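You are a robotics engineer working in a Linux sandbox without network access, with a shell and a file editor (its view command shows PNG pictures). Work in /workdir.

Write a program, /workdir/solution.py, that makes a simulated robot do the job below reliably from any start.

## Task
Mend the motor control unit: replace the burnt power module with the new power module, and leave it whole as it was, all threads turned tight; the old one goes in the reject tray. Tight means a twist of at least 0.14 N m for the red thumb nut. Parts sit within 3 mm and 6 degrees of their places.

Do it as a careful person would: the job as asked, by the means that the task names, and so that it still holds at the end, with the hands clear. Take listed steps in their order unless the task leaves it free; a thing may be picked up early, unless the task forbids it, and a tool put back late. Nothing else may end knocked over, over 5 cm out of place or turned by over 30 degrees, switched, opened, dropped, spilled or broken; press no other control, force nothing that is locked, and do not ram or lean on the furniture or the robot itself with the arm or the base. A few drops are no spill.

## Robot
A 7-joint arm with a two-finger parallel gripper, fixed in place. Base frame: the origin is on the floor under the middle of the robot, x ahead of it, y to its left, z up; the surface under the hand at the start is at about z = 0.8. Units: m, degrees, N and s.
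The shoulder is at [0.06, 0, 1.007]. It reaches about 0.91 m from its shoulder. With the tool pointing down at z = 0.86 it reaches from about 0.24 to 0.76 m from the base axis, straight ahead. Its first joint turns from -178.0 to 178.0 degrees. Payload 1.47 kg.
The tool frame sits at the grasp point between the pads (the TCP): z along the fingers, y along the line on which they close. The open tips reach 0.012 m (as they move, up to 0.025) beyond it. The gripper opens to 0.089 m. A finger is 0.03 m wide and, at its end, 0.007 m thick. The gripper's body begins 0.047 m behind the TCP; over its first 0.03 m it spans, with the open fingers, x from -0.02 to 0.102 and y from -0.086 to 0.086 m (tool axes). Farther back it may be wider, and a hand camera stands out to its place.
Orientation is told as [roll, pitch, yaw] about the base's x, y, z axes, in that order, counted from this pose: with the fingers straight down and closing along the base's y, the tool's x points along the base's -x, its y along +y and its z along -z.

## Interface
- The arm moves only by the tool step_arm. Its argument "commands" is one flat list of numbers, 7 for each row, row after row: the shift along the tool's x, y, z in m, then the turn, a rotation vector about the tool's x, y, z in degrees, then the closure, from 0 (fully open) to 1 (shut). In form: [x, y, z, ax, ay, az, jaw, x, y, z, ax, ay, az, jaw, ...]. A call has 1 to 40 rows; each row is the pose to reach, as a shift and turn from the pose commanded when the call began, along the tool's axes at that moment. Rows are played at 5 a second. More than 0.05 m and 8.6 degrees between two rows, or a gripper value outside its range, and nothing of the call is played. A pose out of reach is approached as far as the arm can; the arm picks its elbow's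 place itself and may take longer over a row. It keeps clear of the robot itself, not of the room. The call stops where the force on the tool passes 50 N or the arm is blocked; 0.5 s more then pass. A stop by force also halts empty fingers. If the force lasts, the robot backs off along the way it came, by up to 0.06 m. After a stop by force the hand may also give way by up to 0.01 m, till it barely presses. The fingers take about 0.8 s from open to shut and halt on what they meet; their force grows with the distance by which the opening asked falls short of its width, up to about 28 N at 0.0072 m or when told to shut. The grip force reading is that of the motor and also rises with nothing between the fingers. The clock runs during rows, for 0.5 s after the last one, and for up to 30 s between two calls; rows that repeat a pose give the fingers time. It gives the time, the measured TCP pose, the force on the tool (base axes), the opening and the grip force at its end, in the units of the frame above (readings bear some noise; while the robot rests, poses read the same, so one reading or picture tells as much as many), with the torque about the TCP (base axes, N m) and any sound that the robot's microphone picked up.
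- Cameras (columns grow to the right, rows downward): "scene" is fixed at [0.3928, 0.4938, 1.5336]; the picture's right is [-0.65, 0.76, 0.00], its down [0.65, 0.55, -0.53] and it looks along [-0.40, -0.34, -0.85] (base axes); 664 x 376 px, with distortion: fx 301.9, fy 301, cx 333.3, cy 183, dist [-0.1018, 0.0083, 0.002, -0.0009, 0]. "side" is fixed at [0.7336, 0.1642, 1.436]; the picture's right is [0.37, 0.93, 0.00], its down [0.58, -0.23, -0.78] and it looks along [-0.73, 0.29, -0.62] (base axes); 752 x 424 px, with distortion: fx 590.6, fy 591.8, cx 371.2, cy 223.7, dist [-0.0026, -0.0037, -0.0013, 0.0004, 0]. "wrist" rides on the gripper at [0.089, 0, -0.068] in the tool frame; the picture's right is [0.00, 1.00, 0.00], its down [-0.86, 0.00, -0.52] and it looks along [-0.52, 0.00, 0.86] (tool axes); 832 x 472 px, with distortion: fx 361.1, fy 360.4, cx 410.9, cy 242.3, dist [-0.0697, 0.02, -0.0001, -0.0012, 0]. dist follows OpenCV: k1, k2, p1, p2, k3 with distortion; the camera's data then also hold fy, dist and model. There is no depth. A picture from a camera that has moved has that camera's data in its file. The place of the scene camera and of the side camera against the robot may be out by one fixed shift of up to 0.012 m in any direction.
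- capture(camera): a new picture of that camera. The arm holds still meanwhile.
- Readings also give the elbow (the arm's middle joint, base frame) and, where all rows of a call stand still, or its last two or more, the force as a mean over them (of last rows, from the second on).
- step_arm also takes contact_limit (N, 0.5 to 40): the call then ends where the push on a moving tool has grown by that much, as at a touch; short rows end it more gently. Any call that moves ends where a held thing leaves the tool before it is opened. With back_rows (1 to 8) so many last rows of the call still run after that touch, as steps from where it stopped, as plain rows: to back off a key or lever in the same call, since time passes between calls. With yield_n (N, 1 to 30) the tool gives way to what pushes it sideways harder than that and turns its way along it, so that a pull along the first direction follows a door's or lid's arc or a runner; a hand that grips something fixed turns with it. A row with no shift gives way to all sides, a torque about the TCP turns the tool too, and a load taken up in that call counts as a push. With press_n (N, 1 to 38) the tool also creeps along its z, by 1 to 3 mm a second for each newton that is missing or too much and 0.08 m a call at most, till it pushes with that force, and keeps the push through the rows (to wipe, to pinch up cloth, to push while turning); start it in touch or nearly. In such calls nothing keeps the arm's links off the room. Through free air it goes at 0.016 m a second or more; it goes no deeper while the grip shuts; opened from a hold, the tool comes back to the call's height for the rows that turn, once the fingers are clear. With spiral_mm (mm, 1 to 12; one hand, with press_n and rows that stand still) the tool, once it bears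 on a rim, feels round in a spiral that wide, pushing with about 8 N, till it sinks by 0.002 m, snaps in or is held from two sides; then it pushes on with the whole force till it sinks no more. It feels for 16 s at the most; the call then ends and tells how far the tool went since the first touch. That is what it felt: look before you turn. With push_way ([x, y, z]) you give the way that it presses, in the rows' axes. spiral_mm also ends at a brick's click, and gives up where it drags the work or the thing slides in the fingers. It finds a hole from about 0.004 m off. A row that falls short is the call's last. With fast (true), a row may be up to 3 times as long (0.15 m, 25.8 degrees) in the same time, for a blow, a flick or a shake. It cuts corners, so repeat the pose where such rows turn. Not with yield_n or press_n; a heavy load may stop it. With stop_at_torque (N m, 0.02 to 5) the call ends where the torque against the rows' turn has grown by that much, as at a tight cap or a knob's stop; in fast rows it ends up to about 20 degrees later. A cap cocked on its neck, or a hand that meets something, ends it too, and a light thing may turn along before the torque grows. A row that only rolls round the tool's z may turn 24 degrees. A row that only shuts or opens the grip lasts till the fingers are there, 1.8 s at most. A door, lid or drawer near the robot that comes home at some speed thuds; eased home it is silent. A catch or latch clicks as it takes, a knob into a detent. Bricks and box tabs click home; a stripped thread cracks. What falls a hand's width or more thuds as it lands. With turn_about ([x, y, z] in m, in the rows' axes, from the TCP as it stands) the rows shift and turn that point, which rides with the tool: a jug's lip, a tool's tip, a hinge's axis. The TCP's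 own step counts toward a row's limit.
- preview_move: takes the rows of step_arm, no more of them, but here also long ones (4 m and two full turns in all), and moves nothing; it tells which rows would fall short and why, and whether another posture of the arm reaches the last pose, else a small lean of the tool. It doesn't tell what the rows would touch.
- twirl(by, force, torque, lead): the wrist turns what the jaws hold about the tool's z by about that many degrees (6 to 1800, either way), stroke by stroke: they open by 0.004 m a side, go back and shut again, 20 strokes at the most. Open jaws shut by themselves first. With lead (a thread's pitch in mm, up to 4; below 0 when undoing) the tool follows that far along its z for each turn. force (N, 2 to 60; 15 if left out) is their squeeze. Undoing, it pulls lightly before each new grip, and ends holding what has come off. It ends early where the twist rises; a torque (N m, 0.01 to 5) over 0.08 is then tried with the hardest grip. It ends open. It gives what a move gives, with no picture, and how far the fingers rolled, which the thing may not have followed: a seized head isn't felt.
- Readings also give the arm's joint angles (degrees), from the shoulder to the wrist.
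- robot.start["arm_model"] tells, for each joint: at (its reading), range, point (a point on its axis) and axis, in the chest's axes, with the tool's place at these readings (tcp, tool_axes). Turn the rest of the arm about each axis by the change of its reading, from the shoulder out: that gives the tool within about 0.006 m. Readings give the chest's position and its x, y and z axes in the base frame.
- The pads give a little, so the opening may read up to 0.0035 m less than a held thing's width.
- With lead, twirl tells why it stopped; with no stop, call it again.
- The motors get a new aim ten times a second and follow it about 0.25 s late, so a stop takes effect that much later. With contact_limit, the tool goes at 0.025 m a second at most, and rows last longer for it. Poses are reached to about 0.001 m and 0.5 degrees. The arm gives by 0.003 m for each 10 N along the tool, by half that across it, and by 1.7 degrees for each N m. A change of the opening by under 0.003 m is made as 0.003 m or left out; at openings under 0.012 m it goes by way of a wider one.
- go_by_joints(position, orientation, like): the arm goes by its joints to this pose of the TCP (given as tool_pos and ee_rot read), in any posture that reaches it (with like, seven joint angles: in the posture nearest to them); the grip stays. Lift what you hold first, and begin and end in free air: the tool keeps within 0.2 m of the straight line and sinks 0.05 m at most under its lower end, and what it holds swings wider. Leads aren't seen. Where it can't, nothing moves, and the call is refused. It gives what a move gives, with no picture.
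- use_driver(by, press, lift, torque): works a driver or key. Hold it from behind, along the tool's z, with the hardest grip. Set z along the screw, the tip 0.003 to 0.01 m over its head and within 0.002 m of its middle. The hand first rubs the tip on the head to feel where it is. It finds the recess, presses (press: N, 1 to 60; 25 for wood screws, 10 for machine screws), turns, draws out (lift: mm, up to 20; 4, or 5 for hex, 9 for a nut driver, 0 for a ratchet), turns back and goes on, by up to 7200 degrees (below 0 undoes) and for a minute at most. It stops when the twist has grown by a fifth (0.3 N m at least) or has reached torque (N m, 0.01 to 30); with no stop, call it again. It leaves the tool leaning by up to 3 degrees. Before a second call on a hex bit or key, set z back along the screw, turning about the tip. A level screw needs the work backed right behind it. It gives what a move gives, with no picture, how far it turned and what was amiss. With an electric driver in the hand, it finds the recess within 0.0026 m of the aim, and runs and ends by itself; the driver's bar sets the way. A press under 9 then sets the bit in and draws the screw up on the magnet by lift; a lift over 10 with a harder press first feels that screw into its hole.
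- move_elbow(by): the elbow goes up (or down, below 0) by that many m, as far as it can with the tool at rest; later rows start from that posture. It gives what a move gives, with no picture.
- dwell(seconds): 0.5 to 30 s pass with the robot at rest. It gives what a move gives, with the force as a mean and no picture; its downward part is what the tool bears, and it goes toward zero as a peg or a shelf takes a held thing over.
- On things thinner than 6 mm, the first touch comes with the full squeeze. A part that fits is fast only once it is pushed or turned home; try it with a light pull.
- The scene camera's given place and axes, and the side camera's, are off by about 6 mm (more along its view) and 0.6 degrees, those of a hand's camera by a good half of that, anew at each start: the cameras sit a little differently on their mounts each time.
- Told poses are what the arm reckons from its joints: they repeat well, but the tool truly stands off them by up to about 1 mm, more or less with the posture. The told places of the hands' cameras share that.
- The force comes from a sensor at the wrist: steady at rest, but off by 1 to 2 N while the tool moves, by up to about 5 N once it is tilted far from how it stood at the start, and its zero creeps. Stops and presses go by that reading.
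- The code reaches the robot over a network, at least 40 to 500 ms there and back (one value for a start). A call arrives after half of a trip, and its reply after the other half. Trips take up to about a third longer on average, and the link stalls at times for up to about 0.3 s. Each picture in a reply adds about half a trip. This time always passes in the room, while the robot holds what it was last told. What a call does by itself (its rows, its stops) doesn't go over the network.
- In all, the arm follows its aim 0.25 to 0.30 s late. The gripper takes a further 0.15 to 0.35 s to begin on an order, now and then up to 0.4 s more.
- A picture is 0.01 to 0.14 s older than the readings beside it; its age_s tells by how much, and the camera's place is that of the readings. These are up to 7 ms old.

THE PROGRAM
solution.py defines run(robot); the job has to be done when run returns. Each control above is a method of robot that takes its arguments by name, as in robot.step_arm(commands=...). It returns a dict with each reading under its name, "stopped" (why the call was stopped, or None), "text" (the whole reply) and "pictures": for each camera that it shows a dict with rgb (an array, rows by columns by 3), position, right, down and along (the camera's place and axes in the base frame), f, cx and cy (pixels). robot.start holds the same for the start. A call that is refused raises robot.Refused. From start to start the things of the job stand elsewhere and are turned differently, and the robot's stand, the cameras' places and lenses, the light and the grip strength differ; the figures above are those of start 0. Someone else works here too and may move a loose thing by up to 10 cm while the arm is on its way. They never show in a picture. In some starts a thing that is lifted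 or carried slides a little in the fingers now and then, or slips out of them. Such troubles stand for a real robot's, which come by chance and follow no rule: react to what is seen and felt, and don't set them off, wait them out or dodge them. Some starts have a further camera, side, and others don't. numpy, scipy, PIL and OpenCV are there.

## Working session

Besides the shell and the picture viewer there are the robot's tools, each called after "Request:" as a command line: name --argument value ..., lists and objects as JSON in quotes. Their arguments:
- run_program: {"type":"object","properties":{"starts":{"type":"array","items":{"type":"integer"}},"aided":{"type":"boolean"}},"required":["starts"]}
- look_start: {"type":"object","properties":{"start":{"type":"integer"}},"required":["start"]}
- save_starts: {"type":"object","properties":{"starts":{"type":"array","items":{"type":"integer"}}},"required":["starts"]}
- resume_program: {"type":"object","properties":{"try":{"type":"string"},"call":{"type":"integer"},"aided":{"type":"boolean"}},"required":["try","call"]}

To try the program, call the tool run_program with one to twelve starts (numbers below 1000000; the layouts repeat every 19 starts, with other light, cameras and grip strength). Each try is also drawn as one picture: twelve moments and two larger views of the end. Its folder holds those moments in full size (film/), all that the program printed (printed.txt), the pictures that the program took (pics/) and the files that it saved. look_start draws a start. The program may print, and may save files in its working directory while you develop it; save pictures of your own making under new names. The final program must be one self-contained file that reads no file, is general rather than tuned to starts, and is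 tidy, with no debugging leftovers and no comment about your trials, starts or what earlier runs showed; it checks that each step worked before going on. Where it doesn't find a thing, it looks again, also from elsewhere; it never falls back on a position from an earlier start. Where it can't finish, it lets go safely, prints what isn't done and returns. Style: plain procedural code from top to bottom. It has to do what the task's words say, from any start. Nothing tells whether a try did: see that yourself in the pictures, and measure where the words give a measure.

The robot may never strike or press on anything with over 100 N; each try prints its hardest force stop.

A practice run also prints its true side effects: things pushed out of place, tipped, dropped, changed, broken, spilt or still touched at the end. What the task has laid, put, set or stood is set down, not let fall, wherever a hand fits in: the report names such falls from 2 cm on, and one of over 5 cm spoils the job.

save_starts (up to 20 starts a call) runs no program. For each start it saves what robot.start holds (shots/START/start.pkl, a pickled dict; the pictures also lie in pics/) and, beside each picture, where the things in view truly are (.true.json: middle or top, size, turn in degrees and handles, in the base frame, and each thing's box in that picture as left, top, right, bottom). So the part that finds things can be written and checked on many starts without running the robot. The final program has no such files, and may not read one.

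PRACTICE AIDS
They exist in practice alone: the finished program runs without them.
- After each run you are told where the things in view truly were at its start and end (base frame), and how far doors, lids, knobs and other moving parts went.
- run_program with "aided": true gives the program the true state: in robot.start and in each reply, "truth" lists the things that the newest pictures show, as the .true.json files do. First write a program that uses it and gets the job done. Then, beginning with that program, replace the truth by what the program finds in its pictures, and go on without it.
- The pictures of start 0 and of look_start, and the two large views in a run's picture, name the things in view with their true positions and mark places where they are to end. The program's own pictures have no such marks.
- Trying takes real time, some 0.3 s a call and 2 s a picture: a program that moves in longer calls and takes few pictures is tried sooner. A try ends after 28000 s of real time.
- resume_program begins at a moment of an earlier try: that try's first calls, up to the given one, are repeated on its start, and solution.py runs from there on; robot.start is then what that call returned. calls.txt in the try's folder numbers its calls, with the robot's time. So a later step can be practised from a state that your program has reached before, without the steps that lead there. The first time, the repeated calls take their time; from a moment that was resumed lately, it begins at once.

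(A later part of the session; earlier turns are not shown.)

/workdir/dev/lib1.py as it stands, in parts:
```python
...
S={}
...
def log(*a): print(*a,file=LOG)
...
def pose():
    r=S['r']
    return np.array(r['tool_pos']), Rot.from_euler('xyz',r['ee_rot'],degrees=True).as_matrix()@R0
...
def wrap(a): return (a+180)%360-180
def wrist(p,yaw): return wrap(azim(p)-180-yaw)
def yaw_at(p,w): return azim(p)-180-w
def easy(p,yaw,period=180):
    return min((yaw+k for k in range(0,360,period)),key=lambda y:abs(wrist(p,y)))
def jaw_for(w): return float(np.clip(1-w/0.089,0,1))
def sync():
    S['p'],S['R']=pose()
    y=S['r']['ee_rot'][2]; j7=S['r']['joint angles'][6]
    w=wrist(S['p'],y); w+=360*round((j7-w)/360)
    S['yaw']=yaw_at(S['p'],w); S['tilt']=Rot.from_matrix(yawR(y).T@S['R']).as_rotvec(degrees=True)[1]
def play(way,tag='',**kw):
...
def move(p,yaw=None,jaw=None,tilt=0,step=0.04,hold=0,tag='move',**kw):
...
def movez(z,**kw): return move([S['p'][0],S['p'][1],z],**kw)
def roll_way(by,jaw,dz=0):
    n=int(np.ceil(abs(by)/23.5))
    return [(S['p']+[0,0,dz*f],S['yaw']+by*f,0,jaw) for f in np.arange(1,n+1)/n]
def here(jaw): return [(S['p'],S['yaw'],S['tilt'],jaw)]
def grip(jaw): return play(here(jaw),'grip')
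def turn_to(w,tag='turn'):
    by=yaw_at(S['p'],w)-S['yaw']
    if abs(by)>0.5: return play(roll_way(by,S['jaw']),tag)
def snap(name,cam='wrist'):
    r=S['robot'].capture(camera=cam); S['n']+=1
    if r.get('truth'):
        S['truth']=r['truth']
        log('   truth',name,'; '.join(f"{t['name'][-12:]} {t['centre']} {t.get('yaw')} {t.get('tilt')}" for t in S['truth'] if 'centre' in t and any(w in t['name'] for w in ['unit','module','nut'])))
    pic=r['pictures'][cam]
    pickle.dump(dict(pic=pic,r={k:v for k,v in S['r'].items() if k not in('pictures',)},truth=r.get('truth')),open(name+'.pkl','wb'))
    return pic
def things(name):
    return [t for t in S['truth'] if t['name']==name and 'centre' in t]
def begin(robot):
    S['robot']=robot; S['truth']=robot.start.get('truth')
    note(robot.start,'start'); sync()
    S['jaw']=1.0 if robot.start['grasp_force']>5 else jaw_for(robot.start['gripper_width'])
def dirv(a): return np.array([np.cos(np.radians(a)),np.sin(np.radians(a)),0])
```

```bash
cd /workdir && grep -rh "commanded pose now" runs/011_start2/printed.txt runs/*/log.txt | head -1 | cut -c150-500; cat > dev/a1.py <<'EOF'
OPEN=jaw_for(0.030)
def flat(c): return np.array([c[0],c[1],0.])
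def up(z): return np.array([0,0,z])
def T(name,near=None):
    ts=things(name)
    if not ts: return None
    if near is not None: return min(ts,key=lambda t:np.linalg.norm(np.array(t['centre'][:2])-near[:2]))
    return ts[0]
def resync():
    p,R=pose()
    if np.linalg.norm(p-S['p'])>0.0018 or np.linalg.norm(Rot.from_matrix(R.T@S['R']).as_rotvec(degrees=True))>1: sync()
def lift(z,**kw):
    movez(z,**kw); resync()
def settle(p,yaw):
    move(p,yaw,hold=1)
    for i in range(2):
        e=p-pose()[0]
        if np.hypot(*e[:2])<0.0006: break
        move(S['p']+e,hold=1,tag='trim')
def pick(name,near,gripz,opening,yawf,offset=0,tag=''):
    near=flat(near); last=None; z=max(gripz+0.06,0.90)
    move(near+up(max(z,S['p'][2])),yawf(near,None),jaw=jaw_for(opening)); movez(z,hold=1)
    for i in range(6):
        snap(f'{tag}_look{S["n"]}')
        t=T(name,near)
        if t is None:
            lift(1.0); snap(f'{tag}_look{S["n"]}'); t=T(name,near)
        if t['tilt']>8: raise RuntimeError(f'{name} tilted {t}')
        c=flat(t['centre']); g=c+offset*dirv(t['yaw']+90)
        if last is not None and np.linalg.norm(c-last)<0.002: break
        if np.linalg.norm(c-near)>0.01: log('EVENT moved',name,near,c); lift(max(S['p'][2],0.91))
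        last=near=c
        move(g+up(S['p'][2]),yawf(g,t['yaw'])); movez(gripz+0.035,hold=1)
    r=movez(gripz,step=0.005,contact_limit=4); r=grip(1.0)
    return t
def held(name,tag):
    snap(f'{tag}_held{S["n"]}')
    p,R=pose(); t=T(name,p)
    if t is None: log('EVENT not seen',name); return None
    d=R.T@(np.array(t['centre'])-p)
    log('HELD',name,np.round(d*1e3,1),'dyaw',round(wrap(t['yaw']-S['yaw']),1),'tilt',t['tilt'],'w',S['r']['gripper_width'])
    if S['r']['gripper_width']<0.008: log('EVENT lost',name,t); raise RuntimeError('lost '+name)
    return np.array(t['centre'])-p,t['yaw']-S['yaw']
def undo(n0,name):
    move([n0[0],n0[1],0.91],jaw=OPEN); turn_to(120); snap(name+'_over')
    n0=T('red thumb nut',flat(n0))['centre']; move([n0[0],n0[1],0.91])
    movez(0.879,step=0.01,contact_limit=5)
    for i in range(16):
        play(here(1.0)+roll_way(240,1.0,0.00067),f'undo{i}')
        if i>=8:
            z=S['p'][2]
            r=movez(z+0.003,step=0.001,contact_limit=3,hold=2,tag='pull')
            if not r['stopped'] and r['contact_force'][2]>-2.5: break
            movez(z)
        play(here(OPEN)+roll_way(-240,OPEN),'back')
    lift(0.91,step=0.01); turn_to(0); held('red thumb nut',name)
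def park(xy,z,name,yaw=None):
    move([xy[0],xy[1],S['p'][2]],yaw); held(name,'park')
    movez(z+0.012)
    movez(z-0.008,step=0.002,contact_limit=2.5)
    grip(jaw_for(S['r']['gripper_width']+0.014))
    lift(0.91); snap(f'parked{S["n"]}')
def spots(c,tested,obst):
    def best(rad,margin):
        cand=[np.array([x,y,0]) for x in np.arange(-0.3,0.7,0.01) for y in np.arange(tested[1]-0.355+rad+0.01,tested[1]-0.03-rad,0.01)]
        cand=[q for q in cand if q[0]<tested[0]+0.38-rad and 0.29<np.hypot(q[0],q[1])<0.62 and all(np.linalg.norm(q-o)>r+rad+margin for o,r in obst)]
        q=min(cand,key=lambda q:np.linalg.norm(q-c)); obst.append((q,rad)); return q
    return best(0.085,0.02),best(0.015,0.03),best(0.015,0.03)
def screw(s,tag):
    move(s+up(0.91)); turn_to(-120); d,_=held('red thumb nut',tag)
    settle(s+up(0.871)-d,S['yaw']); snap(tag+'_over')
    r=movez(0.860-d[2],step=0.002,contact_limit=2.5); snap(tag+'_touch')
    r=play(here(1.0)*3+roll_way(-240,1.0),'start',press_n=4)
    z=pose()[0][2]
    r=movez(z+0.003,step=0.001,contact_limit=3,hold=2,tag='pull'); snap(tag+'_pull')
    log('EVENT engaged' if r['stopped'] or r['contact_force'][2]<-2.5 else 'EVENT not engaged')
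    movez(z)
    for i in range(16):
        play(here(OPEN)+roll_way(yaw_at(S['p'],-120)-S['yaw'],OPEN),'back')
        by=yaw_at(S['p'],110)-S['yaw']
        r=play(here(1.0)+roll_way(by,1.0,by/360*0.001),f'on{i}',stop_at_torque=0.15)
        if r['stopped'] and i>4: break
    for i in range(9):
        r=play(roll_way(-3,1.0)*2,'tight')
    grip(OPEN); lift(0.91); snap(tag+'_done')
def job(robot):
    begin(robot)
    u=T('motor control unit') or T('control unit cover'); c=flat(u['centre']); known=dict((t['name'],t) for t in S['truth'] if 'centre' in t)
    move(c+up(1.1)-0.089*dirv(yaw_at(c,0)+180),yaw_at(c,0),tilt=0,hold=1); snap('survey0')
    known.update((t['name'],t) for t in S['truth'] if 'centre' in t)
    y0=easy(c,u['yaw'],90)
    for k,(dy,z) in enumerate([(0,0.98),(0,0.90),(90,0.90),(-90,0.90)]):
        move(c+up(z),y0+dy,hold=1); snap(f'cal{k}')
    nuts=[t['centre'] for t in things('red thumb nut')]
    for k,dx in enumerate([-0.15,0.15]):
        q=c+[dx,0,0]; move(q+up(1.05),-90,hold=1); snap(f'survey{k+1}')
        known.update((t['name'],t) for t in S['truth'] if 'centre' in t)
    tray=flat(known['reject tray']['centre']); m=flat(known['power module']['centre'])
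    sc,s0,s1=spots(c,known['tested parts tray']['centre'],[(c,0.085),(tray,0.067),(m,0.05)])
    log('SPOTS',sc,s0,s1)
    lift(0.95)
    for k,s in enumerate([s0,s1]):
        undo(nuts[k],f'n{k}'); park(s,0.8275,'red thumb nut',yaw_at(s,0))
    t=pick('control unit cover',c,0.8775,0.03,lambda g,y:easy(g,u['yaw'] if y is None else y),tag='cov')
    movez(0.885,step=0.002); lift(0.925,step=0.005); held('control unit cover','cov')
    park(sc,0.8515,'control unit cover',easy(sc,S['yaw'],360) if abs(wrist(sc,S['yaw']))<120 else yaw_at(sc,np.sign(wrist(sc,S['yaw']))*110))
    pyaw=S['yaw']
    move(c+up(0.92),y0,jaw=0.3,hold=1); snap('open0')
    t=pick('burnt power module',c,0.853,0.034,lambda g,y:easy(g,u['yaw']+90),0.004,tag='burnt')
    for i in range(16):
        r=movez(S['p'][2]+0.0015,hold=1,tag='pull')
        if i>5 and r['contact_force'][2]>-1.5: break
    lift(0.90,step=0.01); held('burnt power module','burnt')
    move(tray+up(0.90)); snap('tray'); t=T('reject tray')
    if t: tray=flat(t['centre'])
    park(tray,0.838,'burnt power module')
    u=T('motor control unit') or u
    yy=easy(c,u['yaw']+90); move(c+up(0.90),yy,hold=1); snap('sock0'); u=T('motor control unit'); c=flat(u['centre'])
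    def myaw(g,y):
        if y is None: return yaw_at(g,0)
        k=min((90,-90),key=lambda k:max(abs(wrist(g,y+k)),abs(wrist(c,u['yaw']+k)))); log('wrists',wrist(g,y+k),wrist(c,u['yaw']+k))
        return y+k
    t=pick('power module',m,0.8365,0.036,myaw,0.004,tag='new')
    lift(0.90,step=0.02); d,dy=held('power module','new')
    s=c-0.0085*dirv(u['yaw'])
    move(s+up(0.90),u['yaw']-dy); d,dy=held('power module','new2')
    settle(s+up(0.842)-d,u['yaw']-dy); snap('new_over')
    r=movez(0.826-d[2],step=0.002,contact_limit=2); log('EVENT module contact',round(r['tool_pos'][2]+d[2],4))
    if r['tool_pos'][2]+d[2]<0.831: r=play(here(1.0)*12,'press',press_n=25)
    else: r=play(here(1.0)*15,'spiral',press_n=25,spiral_mm=4)
    if 'snap' not in r['text']: r=play(here(1.0)*12,'press',press_n=36)
    snap('new_in')
    movez(S['p'][2]+0.002); grip(jaw_for(0.034)); lift(0.90); move(c+up(0.90),hold=1); snap('seated'); u=T('motor control unit'); c=flat(u['centre'])
    t=pick('control unit cover',sc,0.8515,0.03,lambda g,y:pyaw if y is None else pyaw+wrap(2*(y-pyaw))/2,tag='cov2')
    lift(0.925,step=0.02); d,dy=held('control unit cover','cov2')
    move(c+up(0.925),u['yaw']-dy); d,dy=held('control unit cover','cov3')
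    settle(c+up(0.861)-d,u['yaw']-dy); snap('cov_over')
    r=movez(0.843-d[2],step=0.002,contact_limit=2); log('EVENT cover contact',round(r['tool_pos'][2]+d[2],4))
    if r['tool_pos'][2]+d[2]>0.850:
        r=play(here(1.0)*10,'press',press_n=6); log('EVENT cover press',round(r['tool_pos'][2]+d[2],4))
    if r['tool_pos'][2]+d[2]>0.850:
        r=play(here(1.0)*15,'spiral',press_n=9,spiral_mm=4); log('EVENT cover spiral',round(r['tool_pos'][2]+d[2],4))
    grip(jaw_for(0.03)); lift(0.91); move(c+up(0.91),y0,hold=1); snap('closed'); u=T('motor control unit'); c=flat(u['centre'])
    for k,s in enumerate([s0,s1]):
        pick('red thumb nut',s,0.8265,0.034,lambda g,y:yaw_at(g,0),tag=f'nut{k}')
        lift(0.91); held('red thumb nut',f'nut{k}')
        screw(c+(0.055 if k else -0.055)*dirv(u['yaw']),f's{k}')
    lift(1.0); snap('end')
def run(robot):
    try: job(robot)
    except RuntimeError as e:
        print('ERR',str(e)[:200]); log('ERR',e); lift(0.96); snap('err0'); lift(1.05); snap('err1')
EOF
cat dev/lib1.py dev/a1.py > solution.py
```

```text
tool changed by as much as was asked; the commanded pose now lies on the ro
```

Request:
run_program --starts '[0,1,3,4,5,6,7,8]' --aided true

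```text
start 0: the program ran to its end; ended at 503 s after 292 calls; force stops 0; side effects: none; picture: runs/015_start0/film.png
truly, at the start (base frame, m): motor control unit middle [0.17, 0.436, 0.83], turned 48.0 degrees; control unit cover middle [0.17, 0.436, 0.847], turned 48.0 degrees; power module middle [0.305, 0.366, 0.812], turned -101.0 degrees; red thumb nut middle [0.134, 0.395, 0.858], turned 48.0 degrees; red thumb nut middle [0.207, 0.477, 0.858], turned 48.0 degrees; reject tray top [0.247, 0.603, 0.802], turned -19.0 degrees; parts scale tare button middle [-0.023, 0.663, 0.819], slid to -0.0 (shut 0.0, open 0.002); tested parts tray middle [0.11, 0.655, 0.808], turned 0.0 degrees; parts scale middle [-0.065, 0.725, 0.809], turned 0.0 degrees; reject tray middle [0.247, 0.603, 0.808], turned -19.0 degrees; flux pen middle [0.171, 0.725, 0.806], turned -90.0 degrees; soldering tile middle [0.17, 0.81, 0.803], turned 0.0 degrees; load switch board middle [0.17, 0.814, 0.808], turned 0.0 degrees
truly, at the end (base frame, m): motor control unit middle [0.171, 0.436, 0.83], turned 48.0 degrees; control unit cover middle [0.171, 0.437, 0.847], turned 48.0 degrees; power module middle [0.165, 0.43, 0.828], turned 48.0 degrees; red thumb nut middle [0.134, 0.395, 0.858], turned 23.0 degrees; red thumb nut middle [0.207, 0.477, 0.858], turned -36.0 degrees; burnt power module middle [0.25, 0.601, 0.814], turned 48.0 degrees; reject tray top [0.247, 0.603, 0.802], turned -19.0 degrees; reject tray middle [0.247, 0.603, 0.808], turned -19.0 degrees; tested parts tray middle [0.11, 0.655, 0.808], turned 0.0 degrees; flux pen middle [0.171, 0.725, 0.806], turned -90.0 degrees; parts scale tare button middle [-0.023, 0.663, 0.819], slid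 to -0.0 (shut 0.0, open 0.002); soldering iron middle [0.34, 0.823, 0.838], turned 0.0 degrees; soldering tile middle [0.17, 0.81, 0.803], turned 0.0 degrees; load switch board middle [0.17, 0.814, 0.808], turned 0.0 degrees; iron cord middle [0.422, 0.75, 0.808]; parts scale middle [-0.065, 0.725, 0.809], turned 0.0 degrees
truly, parts that move: parts scale tare button slides from 0 (shut) to 2 (open) mm: -0 at the start, -0 to -0 on the way, -0 at the end; solder reel turns from 0 (shut) to 360 (open) degrees: -0 at the start, -0 to -0 on the way, -0 at the end

start 1: the program ran to its end; ended at 519 s after 281 calls; force stops 1, the hardest at 50 N; side effects: none; picture: runs/015_start1/film.png
truly, at the start (base frame, m): motor control unit middle [0.335, 0.527, 0.83], turned 20.0 degrees; control unit cover middle [0.335, 0.527, 0.847], turned 20.0 degrees; power module middle [0.425, 0.405, 0.812], turned -111.0 degrees; red thumb nut middle [0.283, 0.507, 0.858], turned 20.0 degrees; red thumb nut middle [0.386, 0.546, 0.858], turned 20.0 degrees; reject tray top [0.526, 0.51, 0.802], turned -4.0 degrees; reject tray middle [0.526, 0.51, 0.808], turned -4.0 degrees
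truly, at the end (base frame, m): motor control unit middle [0.335, 0.524, 0.83], turned 20.0 degrees; control unit cover middle [0.334, 0.524, 0.847], turned 19.0 degrees; power module middle [0.327, 0.522, 0.828], turned 19.0 degrees; red thumb nut middle [0.283, 0.505, 0.859], turned 26.0 degrees; red thumb nut middle [0.386, 0.543, 0.858], turned -112.0 degrees; burnt power module middle [0.528, 0.505, 0.814], turned 20.0 degrees; reject tray top [0.526, 0.511, 0.802], turned -4.0 degrees; reject tray middle [0.526, 0.511, 0.808], turned -4.0 degrees; tested parts tray middle [0.21, 0.705, 0.808], turned 0.0 degrees; flux pen middle [0.271, 0.775, 0.806], turned -90.0 degrees; iron cord middle [0.522, 0.8, 0.808]; soldering iron middle [0.44, 0.873, 0.838], turned 0.0 degrees; soldering tile middle [0.27, 0.86, 0.803], turned 0.0 degrees; load switch board middle [0.27, 0.864, 0.808], turned 0.0 degrees; iron stand middle [0.44, 0.883, 0.824], turned 0.0 degrees; parts scale tare button middle [0.077, 0.713, 0.819], slid to -0.0 (shut 0.0, open 0.002)
truly, parts that move: parts scale tare button slides from 0 (shut) to 2 (open) mm: -0 at the start, -0 to -0 on the way, -0 at the end

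start 3: the program ran to its end; ended at 579 s after 272 calls; force stops 0; side effects: none; picture: runs/015_start3/film.png
truly, at the start (base frame, m): motor control unit middle [0.392, 0.344, 0.83], turned 38.0 degrees; control unit cover middle [0.392, 0.344, 0.847], turned 38.0 degrees; power module middle [0.557, 0.358, 0.812], turned -74.0 degrees; red thumb nut middle [0.349, 0.311, 0.858], turned 38.0 degrees; red thumb nut middle [0.436, 0.378, 0.858], turned 38.0 degrees; reject tray top [0.452, 0.508, 0.802], turned -15.0 degrees; tested parts tray middle [0.31, 0.555, 0.808], turned 0.0 degrees; reject tray middle [0.452, 0.508, 0.808], turned -15.0 degrees; parts scale tare button middle [0.177, 0.563, 0.819], slid to -0.0 (shut 0.0, open 0.002); flux pen middle [0.371, 0.625, 0.806], turned -90.0 degrees; parts scale middle [0.135, 0.625, 0.809], turned 0.0 degrees
truly, at the end (base frame, m): motor control unit middle [0.393, 0.344, 0.83], turned 38.0 degrees; control unit cover middle [0.393, 0.344, 0.847], turned 38.0 degrees; power module middle [0.386, 0.339, 0.828], turned 38.0 degrees; red thumb nut middle [0.349, 0.31, 0.858], turned 29.0 degrees; red thumb nut middle [0.436, 0.378, 0.859], turned 63.0 degrees; burnt power module middle [0.454, 0.505, 0.814], turned 38.0 degrees; reject tray top [0.452, 0.508, 0.802], turned -15.0 degrees; reject tray middle [0.452, 0.508, 0.808], turned -15.0 degrees; tested parts tray middle [0.31, 0.555, 0.808], turned 0.0 degrees; flux pen middle [0.371, 0.625, 0.806], turned -90.0 degrees; parts scale tare button middle [0.177, 0.563, 0.819], slid to -0.0 (shut 0.0, open 0.002); soldering iron middle [0.54, 0.723, 0.838], turned 0.0 degrees; iron cord middle [0.622, 0.65, 0.808]; soldering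 tile middle [0.37, 0.71, 0.803], turned 0.0 degrees; load switch board middle [0.37, 0.714, 0.808], turned 0.0 degrees; iron stand middle [0.54, 0.733, 0.824], turned 0.0 degrees
truly, parts that move: parts scale tare button slides from 0 (shut) to 2 (open) mm: -0 at the start, -0 to -0 on the way, -0 at the end; solder reel turns from 0 (shut) to 360 (open) degrees: -0 at the start, -0 to -0 on the way, -0 at the end

start 4: the program ran to its end; ended at 482 s after 283 calls; force stops 0; side effects: none; picture: runs/015_start4/film.png
truly, at the start (base frame, m): motor control unit middle [0.237, 0.472, 0.83], turned 7.0 degrees; control unit cover middle [0.237, 0.472, 0.847], turned 7.0 degrees; power module middle [0.52, 0.432, 0.812], turned 106.0 degrees; red thumb nut middle [0.182, 0.466, 0.858], turned 7.0 degrees; red thumb nut middle [0.291, 0.479, 0.858], turned 7.0 degrees; reject tray top [0.41, 0.646, 0.802], turned -16.0 degrees
truly, at the end (base frame, m): motor control unit middle [0.237, 0.472, 0.83], turned 7.0 degrees; control unit cover middle [0.237, 0.471, 0.847], turned 7.0 degrees; power module middle [0.229, 0.471, 0.828], turned 7.0 degrees; red thumb nut middle [0.183, 0.465, 0.858], turned -147.0 degrees; red thumb nut middle [0.292, 0.478, 0.858], turned -122.0 degrees; burnt power module middle [0.388, 0.632, 0.816], turned -6.0 degrees; reject tray top [0.41, 0.646, 0.802], turned -16.0 degrees; reject tray middle [0.41, 0.646, 0.808], turned -16.0 degrees; tested parts tray middle [0.26, 0.705, 0.808], turned 0.0 degrees; parts scale tare button middle [0.127, 0.713, 0.819], slid to -0.0 (shut 0.0, open 0.002); flux pen middle [0.321, 0.775, 0.806], turned -90.0 degrees; parts scale middle [0.085, 0.775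, 0.809], turned 0.0 degrees; soldering tile middle [0.32, 0.86, 0.803], turned 0.0 degrees; load switch board middle [0.32, 0.864, 0.808], turned 0.0 degrees
truly, parts that move: parts scale tare button slides from 0 (shut) to 2 (open) mm: -0 at the start, -0 to -0 on the way, -0 at the end

start 5: the program ran to its end; ended at 469 s after 241 calls; force stops 0; side effects: none; picture: runs/015_start5/film.png
truly, at the start (base frame, m): motor control unit middle [0.371, 0.38, 0.83], turned 8.0 degrees; control unit cover middle [0.371, 0.38, 0.847], turned 8.0 degrees; power module middle [0.509, 0.322, 0.812], turned -124.0 degrees; red thumb nut middle [0.317, 0.372, 0.858], turned 8.0 degrees; red thumb nut middle [0.426, 0.388, 0.858], turned 8.0 degrees; reject tray top [0.567, 0.431, 0.802], turned 108.0 degrees; reject tray middle [0.567, 0.431, 0.808], turned 108.0 degrees; tested parts tray middle [0.26, 0.605, 0.808], turned 0.0 degrees
truly, at the end (base frame, m): motor control unit middle [0.372, 0.379, 0.83], turned 8.0 degrees; control unit cover middle [0.371, 0.379, 0.847], turned 8.0 degrees; power module middle [0.364, 0.378, 0.828], turned 9.0 degrees; red thumb nut middle [0.317, 0.371, 0.858], turned -1.0 degrees; red thumb nut middle [0.332, 0.444, 0.806], turned 28.0 degrees; burnt power module middle [0.568, 0.426, 0.814], turned 8.0 degrees; reject tray top [0.567, 0.432, 0.802], turned 108.0 degrees; reject tray middle [0.567, 0.432, 0.808], turned 108.0 degrees; tested parts tray middle [0.26, 0.605, 0.808], turned 0.0 degrees; flux pen middle [0.321, 0.675, 0.806], turned -90.0 degrees; iron cord middle [0.572, 0.7, 0.808]; soldering iron middle [0.49, 0.773, 0.838], turned 0.0 degrees; parts scale tare button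 middle [0.127, 0.613, 0.819], slid to -0.0 (shut 0.0, open 0.002)
truly, parts that move: parts scale tare button slides from 0 (shut) to 2 (open) mm: -0 at the start, -0 to -0 on the way, -0 at the end; solder reel turns from 0 (shut) to 360 (open) degrees: -0 at the start, -0 to -0 on the way, -0 at the end
ERR lost red thumb nut

start 6: the program ran to its end; ended at 504 s after 281 calls; force stops 0; side effects: none; picture: runs/015_start6/film.png
truly, at the start (base frame, m): motor control unit middle [0.337, 0.436, 0.83], turned 8.0 degrees; control unit cover middle [0.337, 0.436, 0.847], turned 8.0 degrees; power module middle [0.488, 0.38, 0.812], turned 37.0 degrees; red thumb nut middle [0.283, 0.428, 0.858], turned 8.0 degrees; red thumb nut middle [0.391, 0.444, 0.858], turned 8.0 degrees; reject tray top [0.467, 0.641, 0.802], turned 24.0 degrees
truly, at the end (base frame, m): motor control unit middle [0.337, 0.437, 0.83], turned 8.0 degrees; control unit cover middle [0.336, 0.438, 0.847], turned 8.0 degrees; power module middle [0.329, 0.436, 0.828], turned 8.0 degrees; red thumb nut middle [0.282, 0.429, 0.858], turned -155.0 degrees; red thumb nut middle [0.391, 0.444, 0.858], turned 47.0 degrees; burnt power module middle [0.44, 0.596, 0.828], turned 8.0 degrees; reject tray top [0.467, 0.642, 0.802], turned 24.0 degrees; reject tray middle [0.467, 0.642, 0.808], turned 24.0 degrees; tested parts tray middle [0.31, 0.655, 0.808], turned 0.0 degrees; flux pen middle [0.371, 0.725, 0.806], turned -90.0 degrees; soldering tile middle [0.37, 0.81, 0.803], turned 0.0 degrees; load switch board middle [0.37, 0.814, 0.808], turned 0.0 degrees; soldering iron middle [0.54, 0.823, 0.838], turned 0.0 degrees; iron cord middle [0.622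, 0.75, 0.808]
truly, parts that move: parts scale tare button slides from 0 (shut) to 2 (open) mm: -0 at the start, -0 to -0 on the way, -0 at the end

start 7: the program ran to its end; ended at 512 s after 286 calls; force stops 0; side effects: none; picture: runs/015_start7/film.png
truly, at the start (base frame, m): motor control unit middle [0.311, 0.333, 0.83], turned 40.0 degrees; control unit cover middle [0.311, 0.333, 0.847], turned 40.0 degrees; power module middle [0.565, 0.25, 0.812], turned -85.0 degrees; red thumb nut middle [0.269, 0.298, 0.858], turned 40.0 degrees; red thumb nut middle [0.354, 0.368, 0.858], turned 40.0 degrees; reject tray top [0.409, 0.525, 0.802], turned 3.0 degrees; reject tray middle [0.409, 0.525, 0.808], turned 3.0 degrees; tested parts tray middle [0.26, 0.555, 0.808], turned 0.0 degrees; flux pen middle [0.321, 0.625, 0.806], turned -90.0 degrees
truly, at the end (base frame, m): motor control unit middle [0.31, 0.332, 0.83], turned 40.0 degrees; control unit cover middle [0.311, 0.332, 0.847], turned 40.0 degrees; power module middle [0.304, 0.327, 0.828], turned 40.0 degrees; red thumb nut middle [0.268, 0.297, 0.858], turned 14.0 degrees; red thumb nut middle [0.352, 0.367, 0.858], turned -92.0 degrees; burnt power module middle [0.412, 0.521, 0.814], turned 40.0 degrees; reject tray top [0.409, 0.525, 0.802], turned 3.0 degrees; reject tray middle [0.409, 0.525, 0.808], turned 3.0 degrees; tested parts tray middle [0.26, 0.555, 0.808], turned 0.0 degrees; flux pen middle [0.321, 0.625, 0.806], turned -90.0 degrees; parts scale tare button middle [0.127, 0.563, 0.819], slid to -0.0 (shut 0.0, open 0.002); soldering tile middle [0.32, 0.71, 0.803], turned 0.0 degrees; soldering iron middle [0.49, 0.723, 0.838], turned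 0.0 degrees; load switch board middle [0.32, 0.714, 0.808], turned 0.0 degrees; iron cord middle [0.572, 0.65, 0.808]; parts scale middle [0.085, 0.625, 0.809], turned 0.0 degrees
truly, parts that move: parts scale tare button slides from 0 (shut) to 2 (open) mm: -0 at the start, -0 to -0 on the way, -0 at the end; solder reel turns from 0 (shut) to 360 (open) degrees: -0 at the start, -0 to -0 on the way, -0 at the end

start 8: the program ran to its end; ended at 509 s after 273 calls; force stops 0; side effects: none; picture: runs/015_start8/film.png
truly, at the start (base frame, m): motor control unit middle [0.295, 0.411, 0.83], turned -42.0 degrees; control unit cover middle [0.295, 0.411, 0.847], turned -42.0 degrees; power module middle [0.473, 0.331, 0.812], turned 154.0 degrees; red thumb nut middle [0.254, 0.448, 0.858], turned -42.0 degrees; red thumb nut middle [0.336, 0.374, 0.858], turned -42.0 degrees; reject tray top [0.413, 0.579, 0.802], turned 15.0 degrees; tested parts tray middle [0.26, 0.605, 0.808], turned 0.0 degrees; parts scale tare button middle [0.127, 0.613, 0.819], slid to -0.0 (shut 0.0, open 0.002); reject tray middle [0.413, 0.579, 0.808], turned 15.0 degrees; flux pen middle [0.321, 0.675, 0.806], turned -90.0 degrees; parts scale middle [0.085, 0.675, 0.809], turned 0.0 degrees; soldering tile middle [0.32, 0.76, 0.803], turned 0.0 degrees; load switch board middle [0.32, 0.764, 0.808], turned 0.0 degrees; solder reel middle [0.215, 0.835, 0.84], turned to -0.0 degrees (shut 0.0, open 360.0)
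truly, at the end (base frame, m): motor control unit middle [0.294, 0.41, 0.83], turned -42.0 degrees; control unit cover middle [0.294, 0.41, 0.847], turned -42.0 degrees; power module middle [0.289, 0.416, 0.828], turned -42.0 degrees; red thumb nut middle [0.254, 0.447, 0.858], turned -62.0 degrees; red thumb nut middle [0.335, 0.374, 0.858], turned 64.0 degrees; burnt power module middle [0.409, 0.576, 0.814], turned -42.0 degrees; reject tray top [0.413, 0.579, 0.802], turned 15.0 degrees; reject tray middle [0.413, 0.579, 0.808], turned 15.0 degrees; tested parts tray middle [0.26, 0.605, 0.808], turned 0.0 degrees; flux pen middle [0.321, 0.675, 0.806], turned -90.0 degrees; parts scale tare button middle [0.127, 0.613, 0.819], slid to -0.0 (shut 0.0, open 0.002); soldering tile middle [0.32, 0.76, 0.803], turned 0.0 degrees; parts scale middle [0.085, 0.675, 0.809], turned 0.0 degrees; load switch board middle [0.32, 0.764, 0.808], turned 0.0 degrees; soldering iron middle [0.49, 0.773, 0.838], turned 0.0 degrees; iron cord middle [0.572, 0.7, 0.808]
truly, parts that move: parts scale tare button slides from 0 (shut) to 2 (open) mm: -0 at the start, -0 to -0 on the way, -0 at the end; solder reel turns from 0 (shut) to 360 (open) degrees: -0 at the start, -0 to -0 on the way, -0 at the end
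```

```bash
cd /workdir; for s in 0 1 3 4 5 6 7 8; do echo "== $s"; grep -E "EVENT|HELD|wrists|heard|short" runs/015_start$s/log.txt | sed -E 's/^\[([0-9]+)\] ([a-z0-9]+) .*(heard: [a-z ]+|short).*/[\1]\2 \3/; s/HELD //; s/red thumb //; s/control unit //; s/power //; s/EVENT /!/; s/ +/ /g; s/ tilt 0//; s/dyaw [-0-9.]+//;s/ w 0.0(2[12]|1[23])[0-9]*//' | cut -c1-80 | tr '\n' ';'; echo; done
```

```text
== 0
nut [-0.3 -0.3 21.3] ;nut [ 0.9 0.5 21.3] ;nut [ 0.6 -0.3 21.1] ;nut [-0.5 -0.3 21.7] ;cover [ 1.2 0.6 29.8] ;cover [ 1.7 0.6 30.1] ;[116]pull heard: pop;burnt module [-4.9 0.2 24.1] ;burnt module [-4.6 -0.2 24.6] ;wrists 66.72367884639291 -62.283339637415324;module [-4.3 0.5 23.2] ;module [-4.5 -0. 23.1] ;!module contact 0.8304;[150]press heard: snap;cover [ 0.8 -0. 30. ] ;cover [ 0.2 0.2 30.1] ;!cover contact 0.8472;!moved nut [0.1 0.326 0. ] [0.059 0.385 0. ];!moved nut [0.059 0.385 0. ] [0.047 0.402 0. ];nut [ 0.2 0.6 19.8] ;nut [ 0.6 0.2 20.9] ;!engaged;nut [ 2.6 -0.6 19. ] ;nut [ 2.2 0.1 18.9]  tilt 1;!engaged;
== 1
[13]move short;nut [-0.2 0.4 20.6] ;nut [ 0.2 -0.2 21.8] ;nut [ 1.9 -0.4 19.9] ;nut [ 0. -0.4 21.3] ;cover [ 0.2 0.2 30.1] ;cover [ 0.2 -0.2 30.9] ;[123]pull heard: pop;burnt module [-5.5 0.2 24.6] ;burnt module [-5. -0.2 25.1] ;wrists 68.58239628217439 -48.5602705078106;module [-4.1 -0.3 24. ] ;module [-5.1 -0.3 23.5] ;!module contact 0.8334;[153]spiral heard: snap stopped in row ;cover [-0.3 0.2 29.9] ;cover [ 0.9 1.5 29.7] ;!cover contact 0.857;!cover press 0.8475;nut [ 0.4 0.1 20.9] ;nut [ 0.9 0. 21.4] ;!not engaged;nut [ 0.4 0.4 20.9] ;nut [ 1.1 0.4 21.3] ;!engaged;
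== 3
nut [-0. 0.3 20.7] ;nut [ 0.3 0.3 20.6] ;nut [-0.3 1.2 22. ] ;nut [ 0. 0.5 21.9] ;cover [ 0.1 0.9 30.3] ;cover [ 0.5 0.3 30.4] ;[112]pull heard: pop;burnt module [-4.2 0.1 23.9]  tilt 1;burnt module [-3.8 0.5 24.7]  tilt 1;wrists 19.640270153460165 -81.98302196928083;module [-3.1 0.6 23.7] ;module [-3.5 0. 23.6]  tilt 1;!module contact 0.83;[147]press heard: snap;cover [ 0.2 -0.4 31.2] ;cover [-0.2 0.6 31.6] ;!cover contact 0.8465;nut [-0. 0.4 20.7] ;nut [-0.3 -0.2 21.2] ;!engaged;nut [ 0. 0.1 20.9] ;nut [-0.7 -0. 20.2] ;!not engaged;
== 4
nut [ 1.4 0.4 21.1]  tilt 1;nut [ 1.3 0.1 21.1]  tilt 1;nut [ 0.7 0.1 20.6] ;nut [ 0.6 0.6 21. ] ;cover [-0.1 -0.6 30.3] ;cover [-0.3 0.2 30.9] ;[120]pull heard: pop;burnt module [-4. 0.2 24.4] ;[127]move short;burnt module [-3.8 0.4 24.1] ;wrists 27.369028257369735 152.44395478041656;module [ 1.4 -0.1 25.6]  w 0.0288;module [ 0.6 -0.2 25.9]  w 0.0288;!module contact 0.8328;[154]spiral heard: snap stopped in row ;cover [-0.1 -0.3 30.8] ;cover [ 0.1 -0.5 31.3]  tilt 1;!cover contact 0.8476;nut [ 0.7 -0. 19.8] ;nut [-0.6 -0.2 20.9] ;!not engaged;nut [-0.8 0.2 19.9] ;nut [-1.4 0.2 20.8] ;!engaged;
== 5
nut [ 0.1 0.8 21.5] ;nut [ 0.4 0.8 21.4] ;nut [-1.5 0.6 21.1] ;nut [-1.8 0.7 21.5] ;cover [-0.5 0.5 31.1] ;cover [-0.4 0.5 33.6] ;[113]pull heard: pop;burnt module [-3.8 0.7 25.6] ;burnt module [-4. -0.2 25.8] ;wrists 69.25825924767963 -47.46186031474667;module [-2.9 0.8 24.9] ;module [-3.9 0.5 28.9]  tilt 5;!module contact 0.8338;[147]spiral heard: snap stopped in row ;cover [ 0.3 0.8 31.6] ;cover [ 0.1 0.5 32.6] ;!cover contact 0.8466;nut [ 0. -0.3 19.9] ;nut [-0.1 -0.5 21.1] ;!engaged;nut [ 0.9 0.8 20.5] ;nut [101.1 32. 104.3]  w 0.0;!lost nut {'name': 'red thumb nut', 'centre': [0.332, 0.444, 0.806], 'size': [0.;
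== 6
nut [-0.1 -0.1 21.5] ;nut [-0. 0.2 21.5] ;nut [ 0.8 0. 22.2] ;nut [ 1.4 -0.3 21.9] ;cover [-0.1 0.1 30.6] ;cover [-0.6 -1. 30.3] ;[117]pull heard: pop;burnt module [-4.2 0.4 26. ] ;[123]move short;burnt module [-4.6 0.1 26.2] ;wrists -85.00080909107874 -40.428656456411204;module [-4. 0.5 26. ] ;module [-4.1 0.2 26.4] ;!module contact 0.8326;[150]press heard: snap;cover [ 0.2 -0. 30.8] ;cover [ 0.7 0.6 30.7] ;!cover contact 0.8475;nut [ 0.5 -0.3 20.2] ;nut [ 0.1 -0. 20.7] ;!not engaged;nut [ 0.5 0.4 20.7] ;nut [ 0.3 0.4 21.2] ;!not engaged;
== 7
nut [-0.3 -0. 21.3] ;nut [-0. 0.5 21.3] ;nut [-0.8 0.3 20.8] ;nut [-0.2 -0. 21. ] ;cover [ 0.5 0.3 30.2] ;cover [-0.2 0.5 30.6] ;[117]pull heard: pop;burnt module [-3.6 -0. 24.4] ;burnt module [-3.3 0.1 25. ] ;wrists 21.190670438619577 -76.98018774930182;module [-3.4 0.6 23.7] ;module [-3.5 -0.3 23.8] ;!module contact 0.8333;[152]press heard: snap;cover [-0.1 0.4 31.1] ;cover [ 0.3 0.3 30.9] ;!cover contact 0.8467;!moved nut [0.19 0.285 0. ] [0.128 0.324 0. ];nut [ 0.7 -0.1 20.3] ;nut [ 0.5 -0.5 20.3] ;!engaged;nut [ 1.2 0.6 19.9] ;nut [ 0.2 -0.6 20.8]  tilt 1;!engaged;
== 8
nut [ 1.1 0.4 20.7] ;nut [ 1.1 0.1 21.6] ;nut [ 0. -0.3 20.5] ;nut [ 0.5 -0.2 21. ] ;cover [-0.2 0.5 30.7] ;cover [-0.2 0.9 35.3] ;[112]pull heard: pop;burnt module [-4.3 0.1 23.4]  tilt 1;burnt module [-4.9 0.5 23.9]  tilt 1;wrists 154.52427500044882 12.24010801974569;module [-4.7 -0.2 23.8] ;module [-3. -0.1 24.4]  tilt 1;!module contact 0.8295;[146]press heard: snap;cover [ 0. 0.3 30.2] ;cover [ 0.2 0.7 29.3] ;!cover contact 0.8476;nut [ 0.4 0.2 20. ] ;nut [-0.7 0.2 20.2] ;!engaged;nut [ 0.8 0.5 20.6] ;nut [-0.5 0.6 19.9] ;!engaged;
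```

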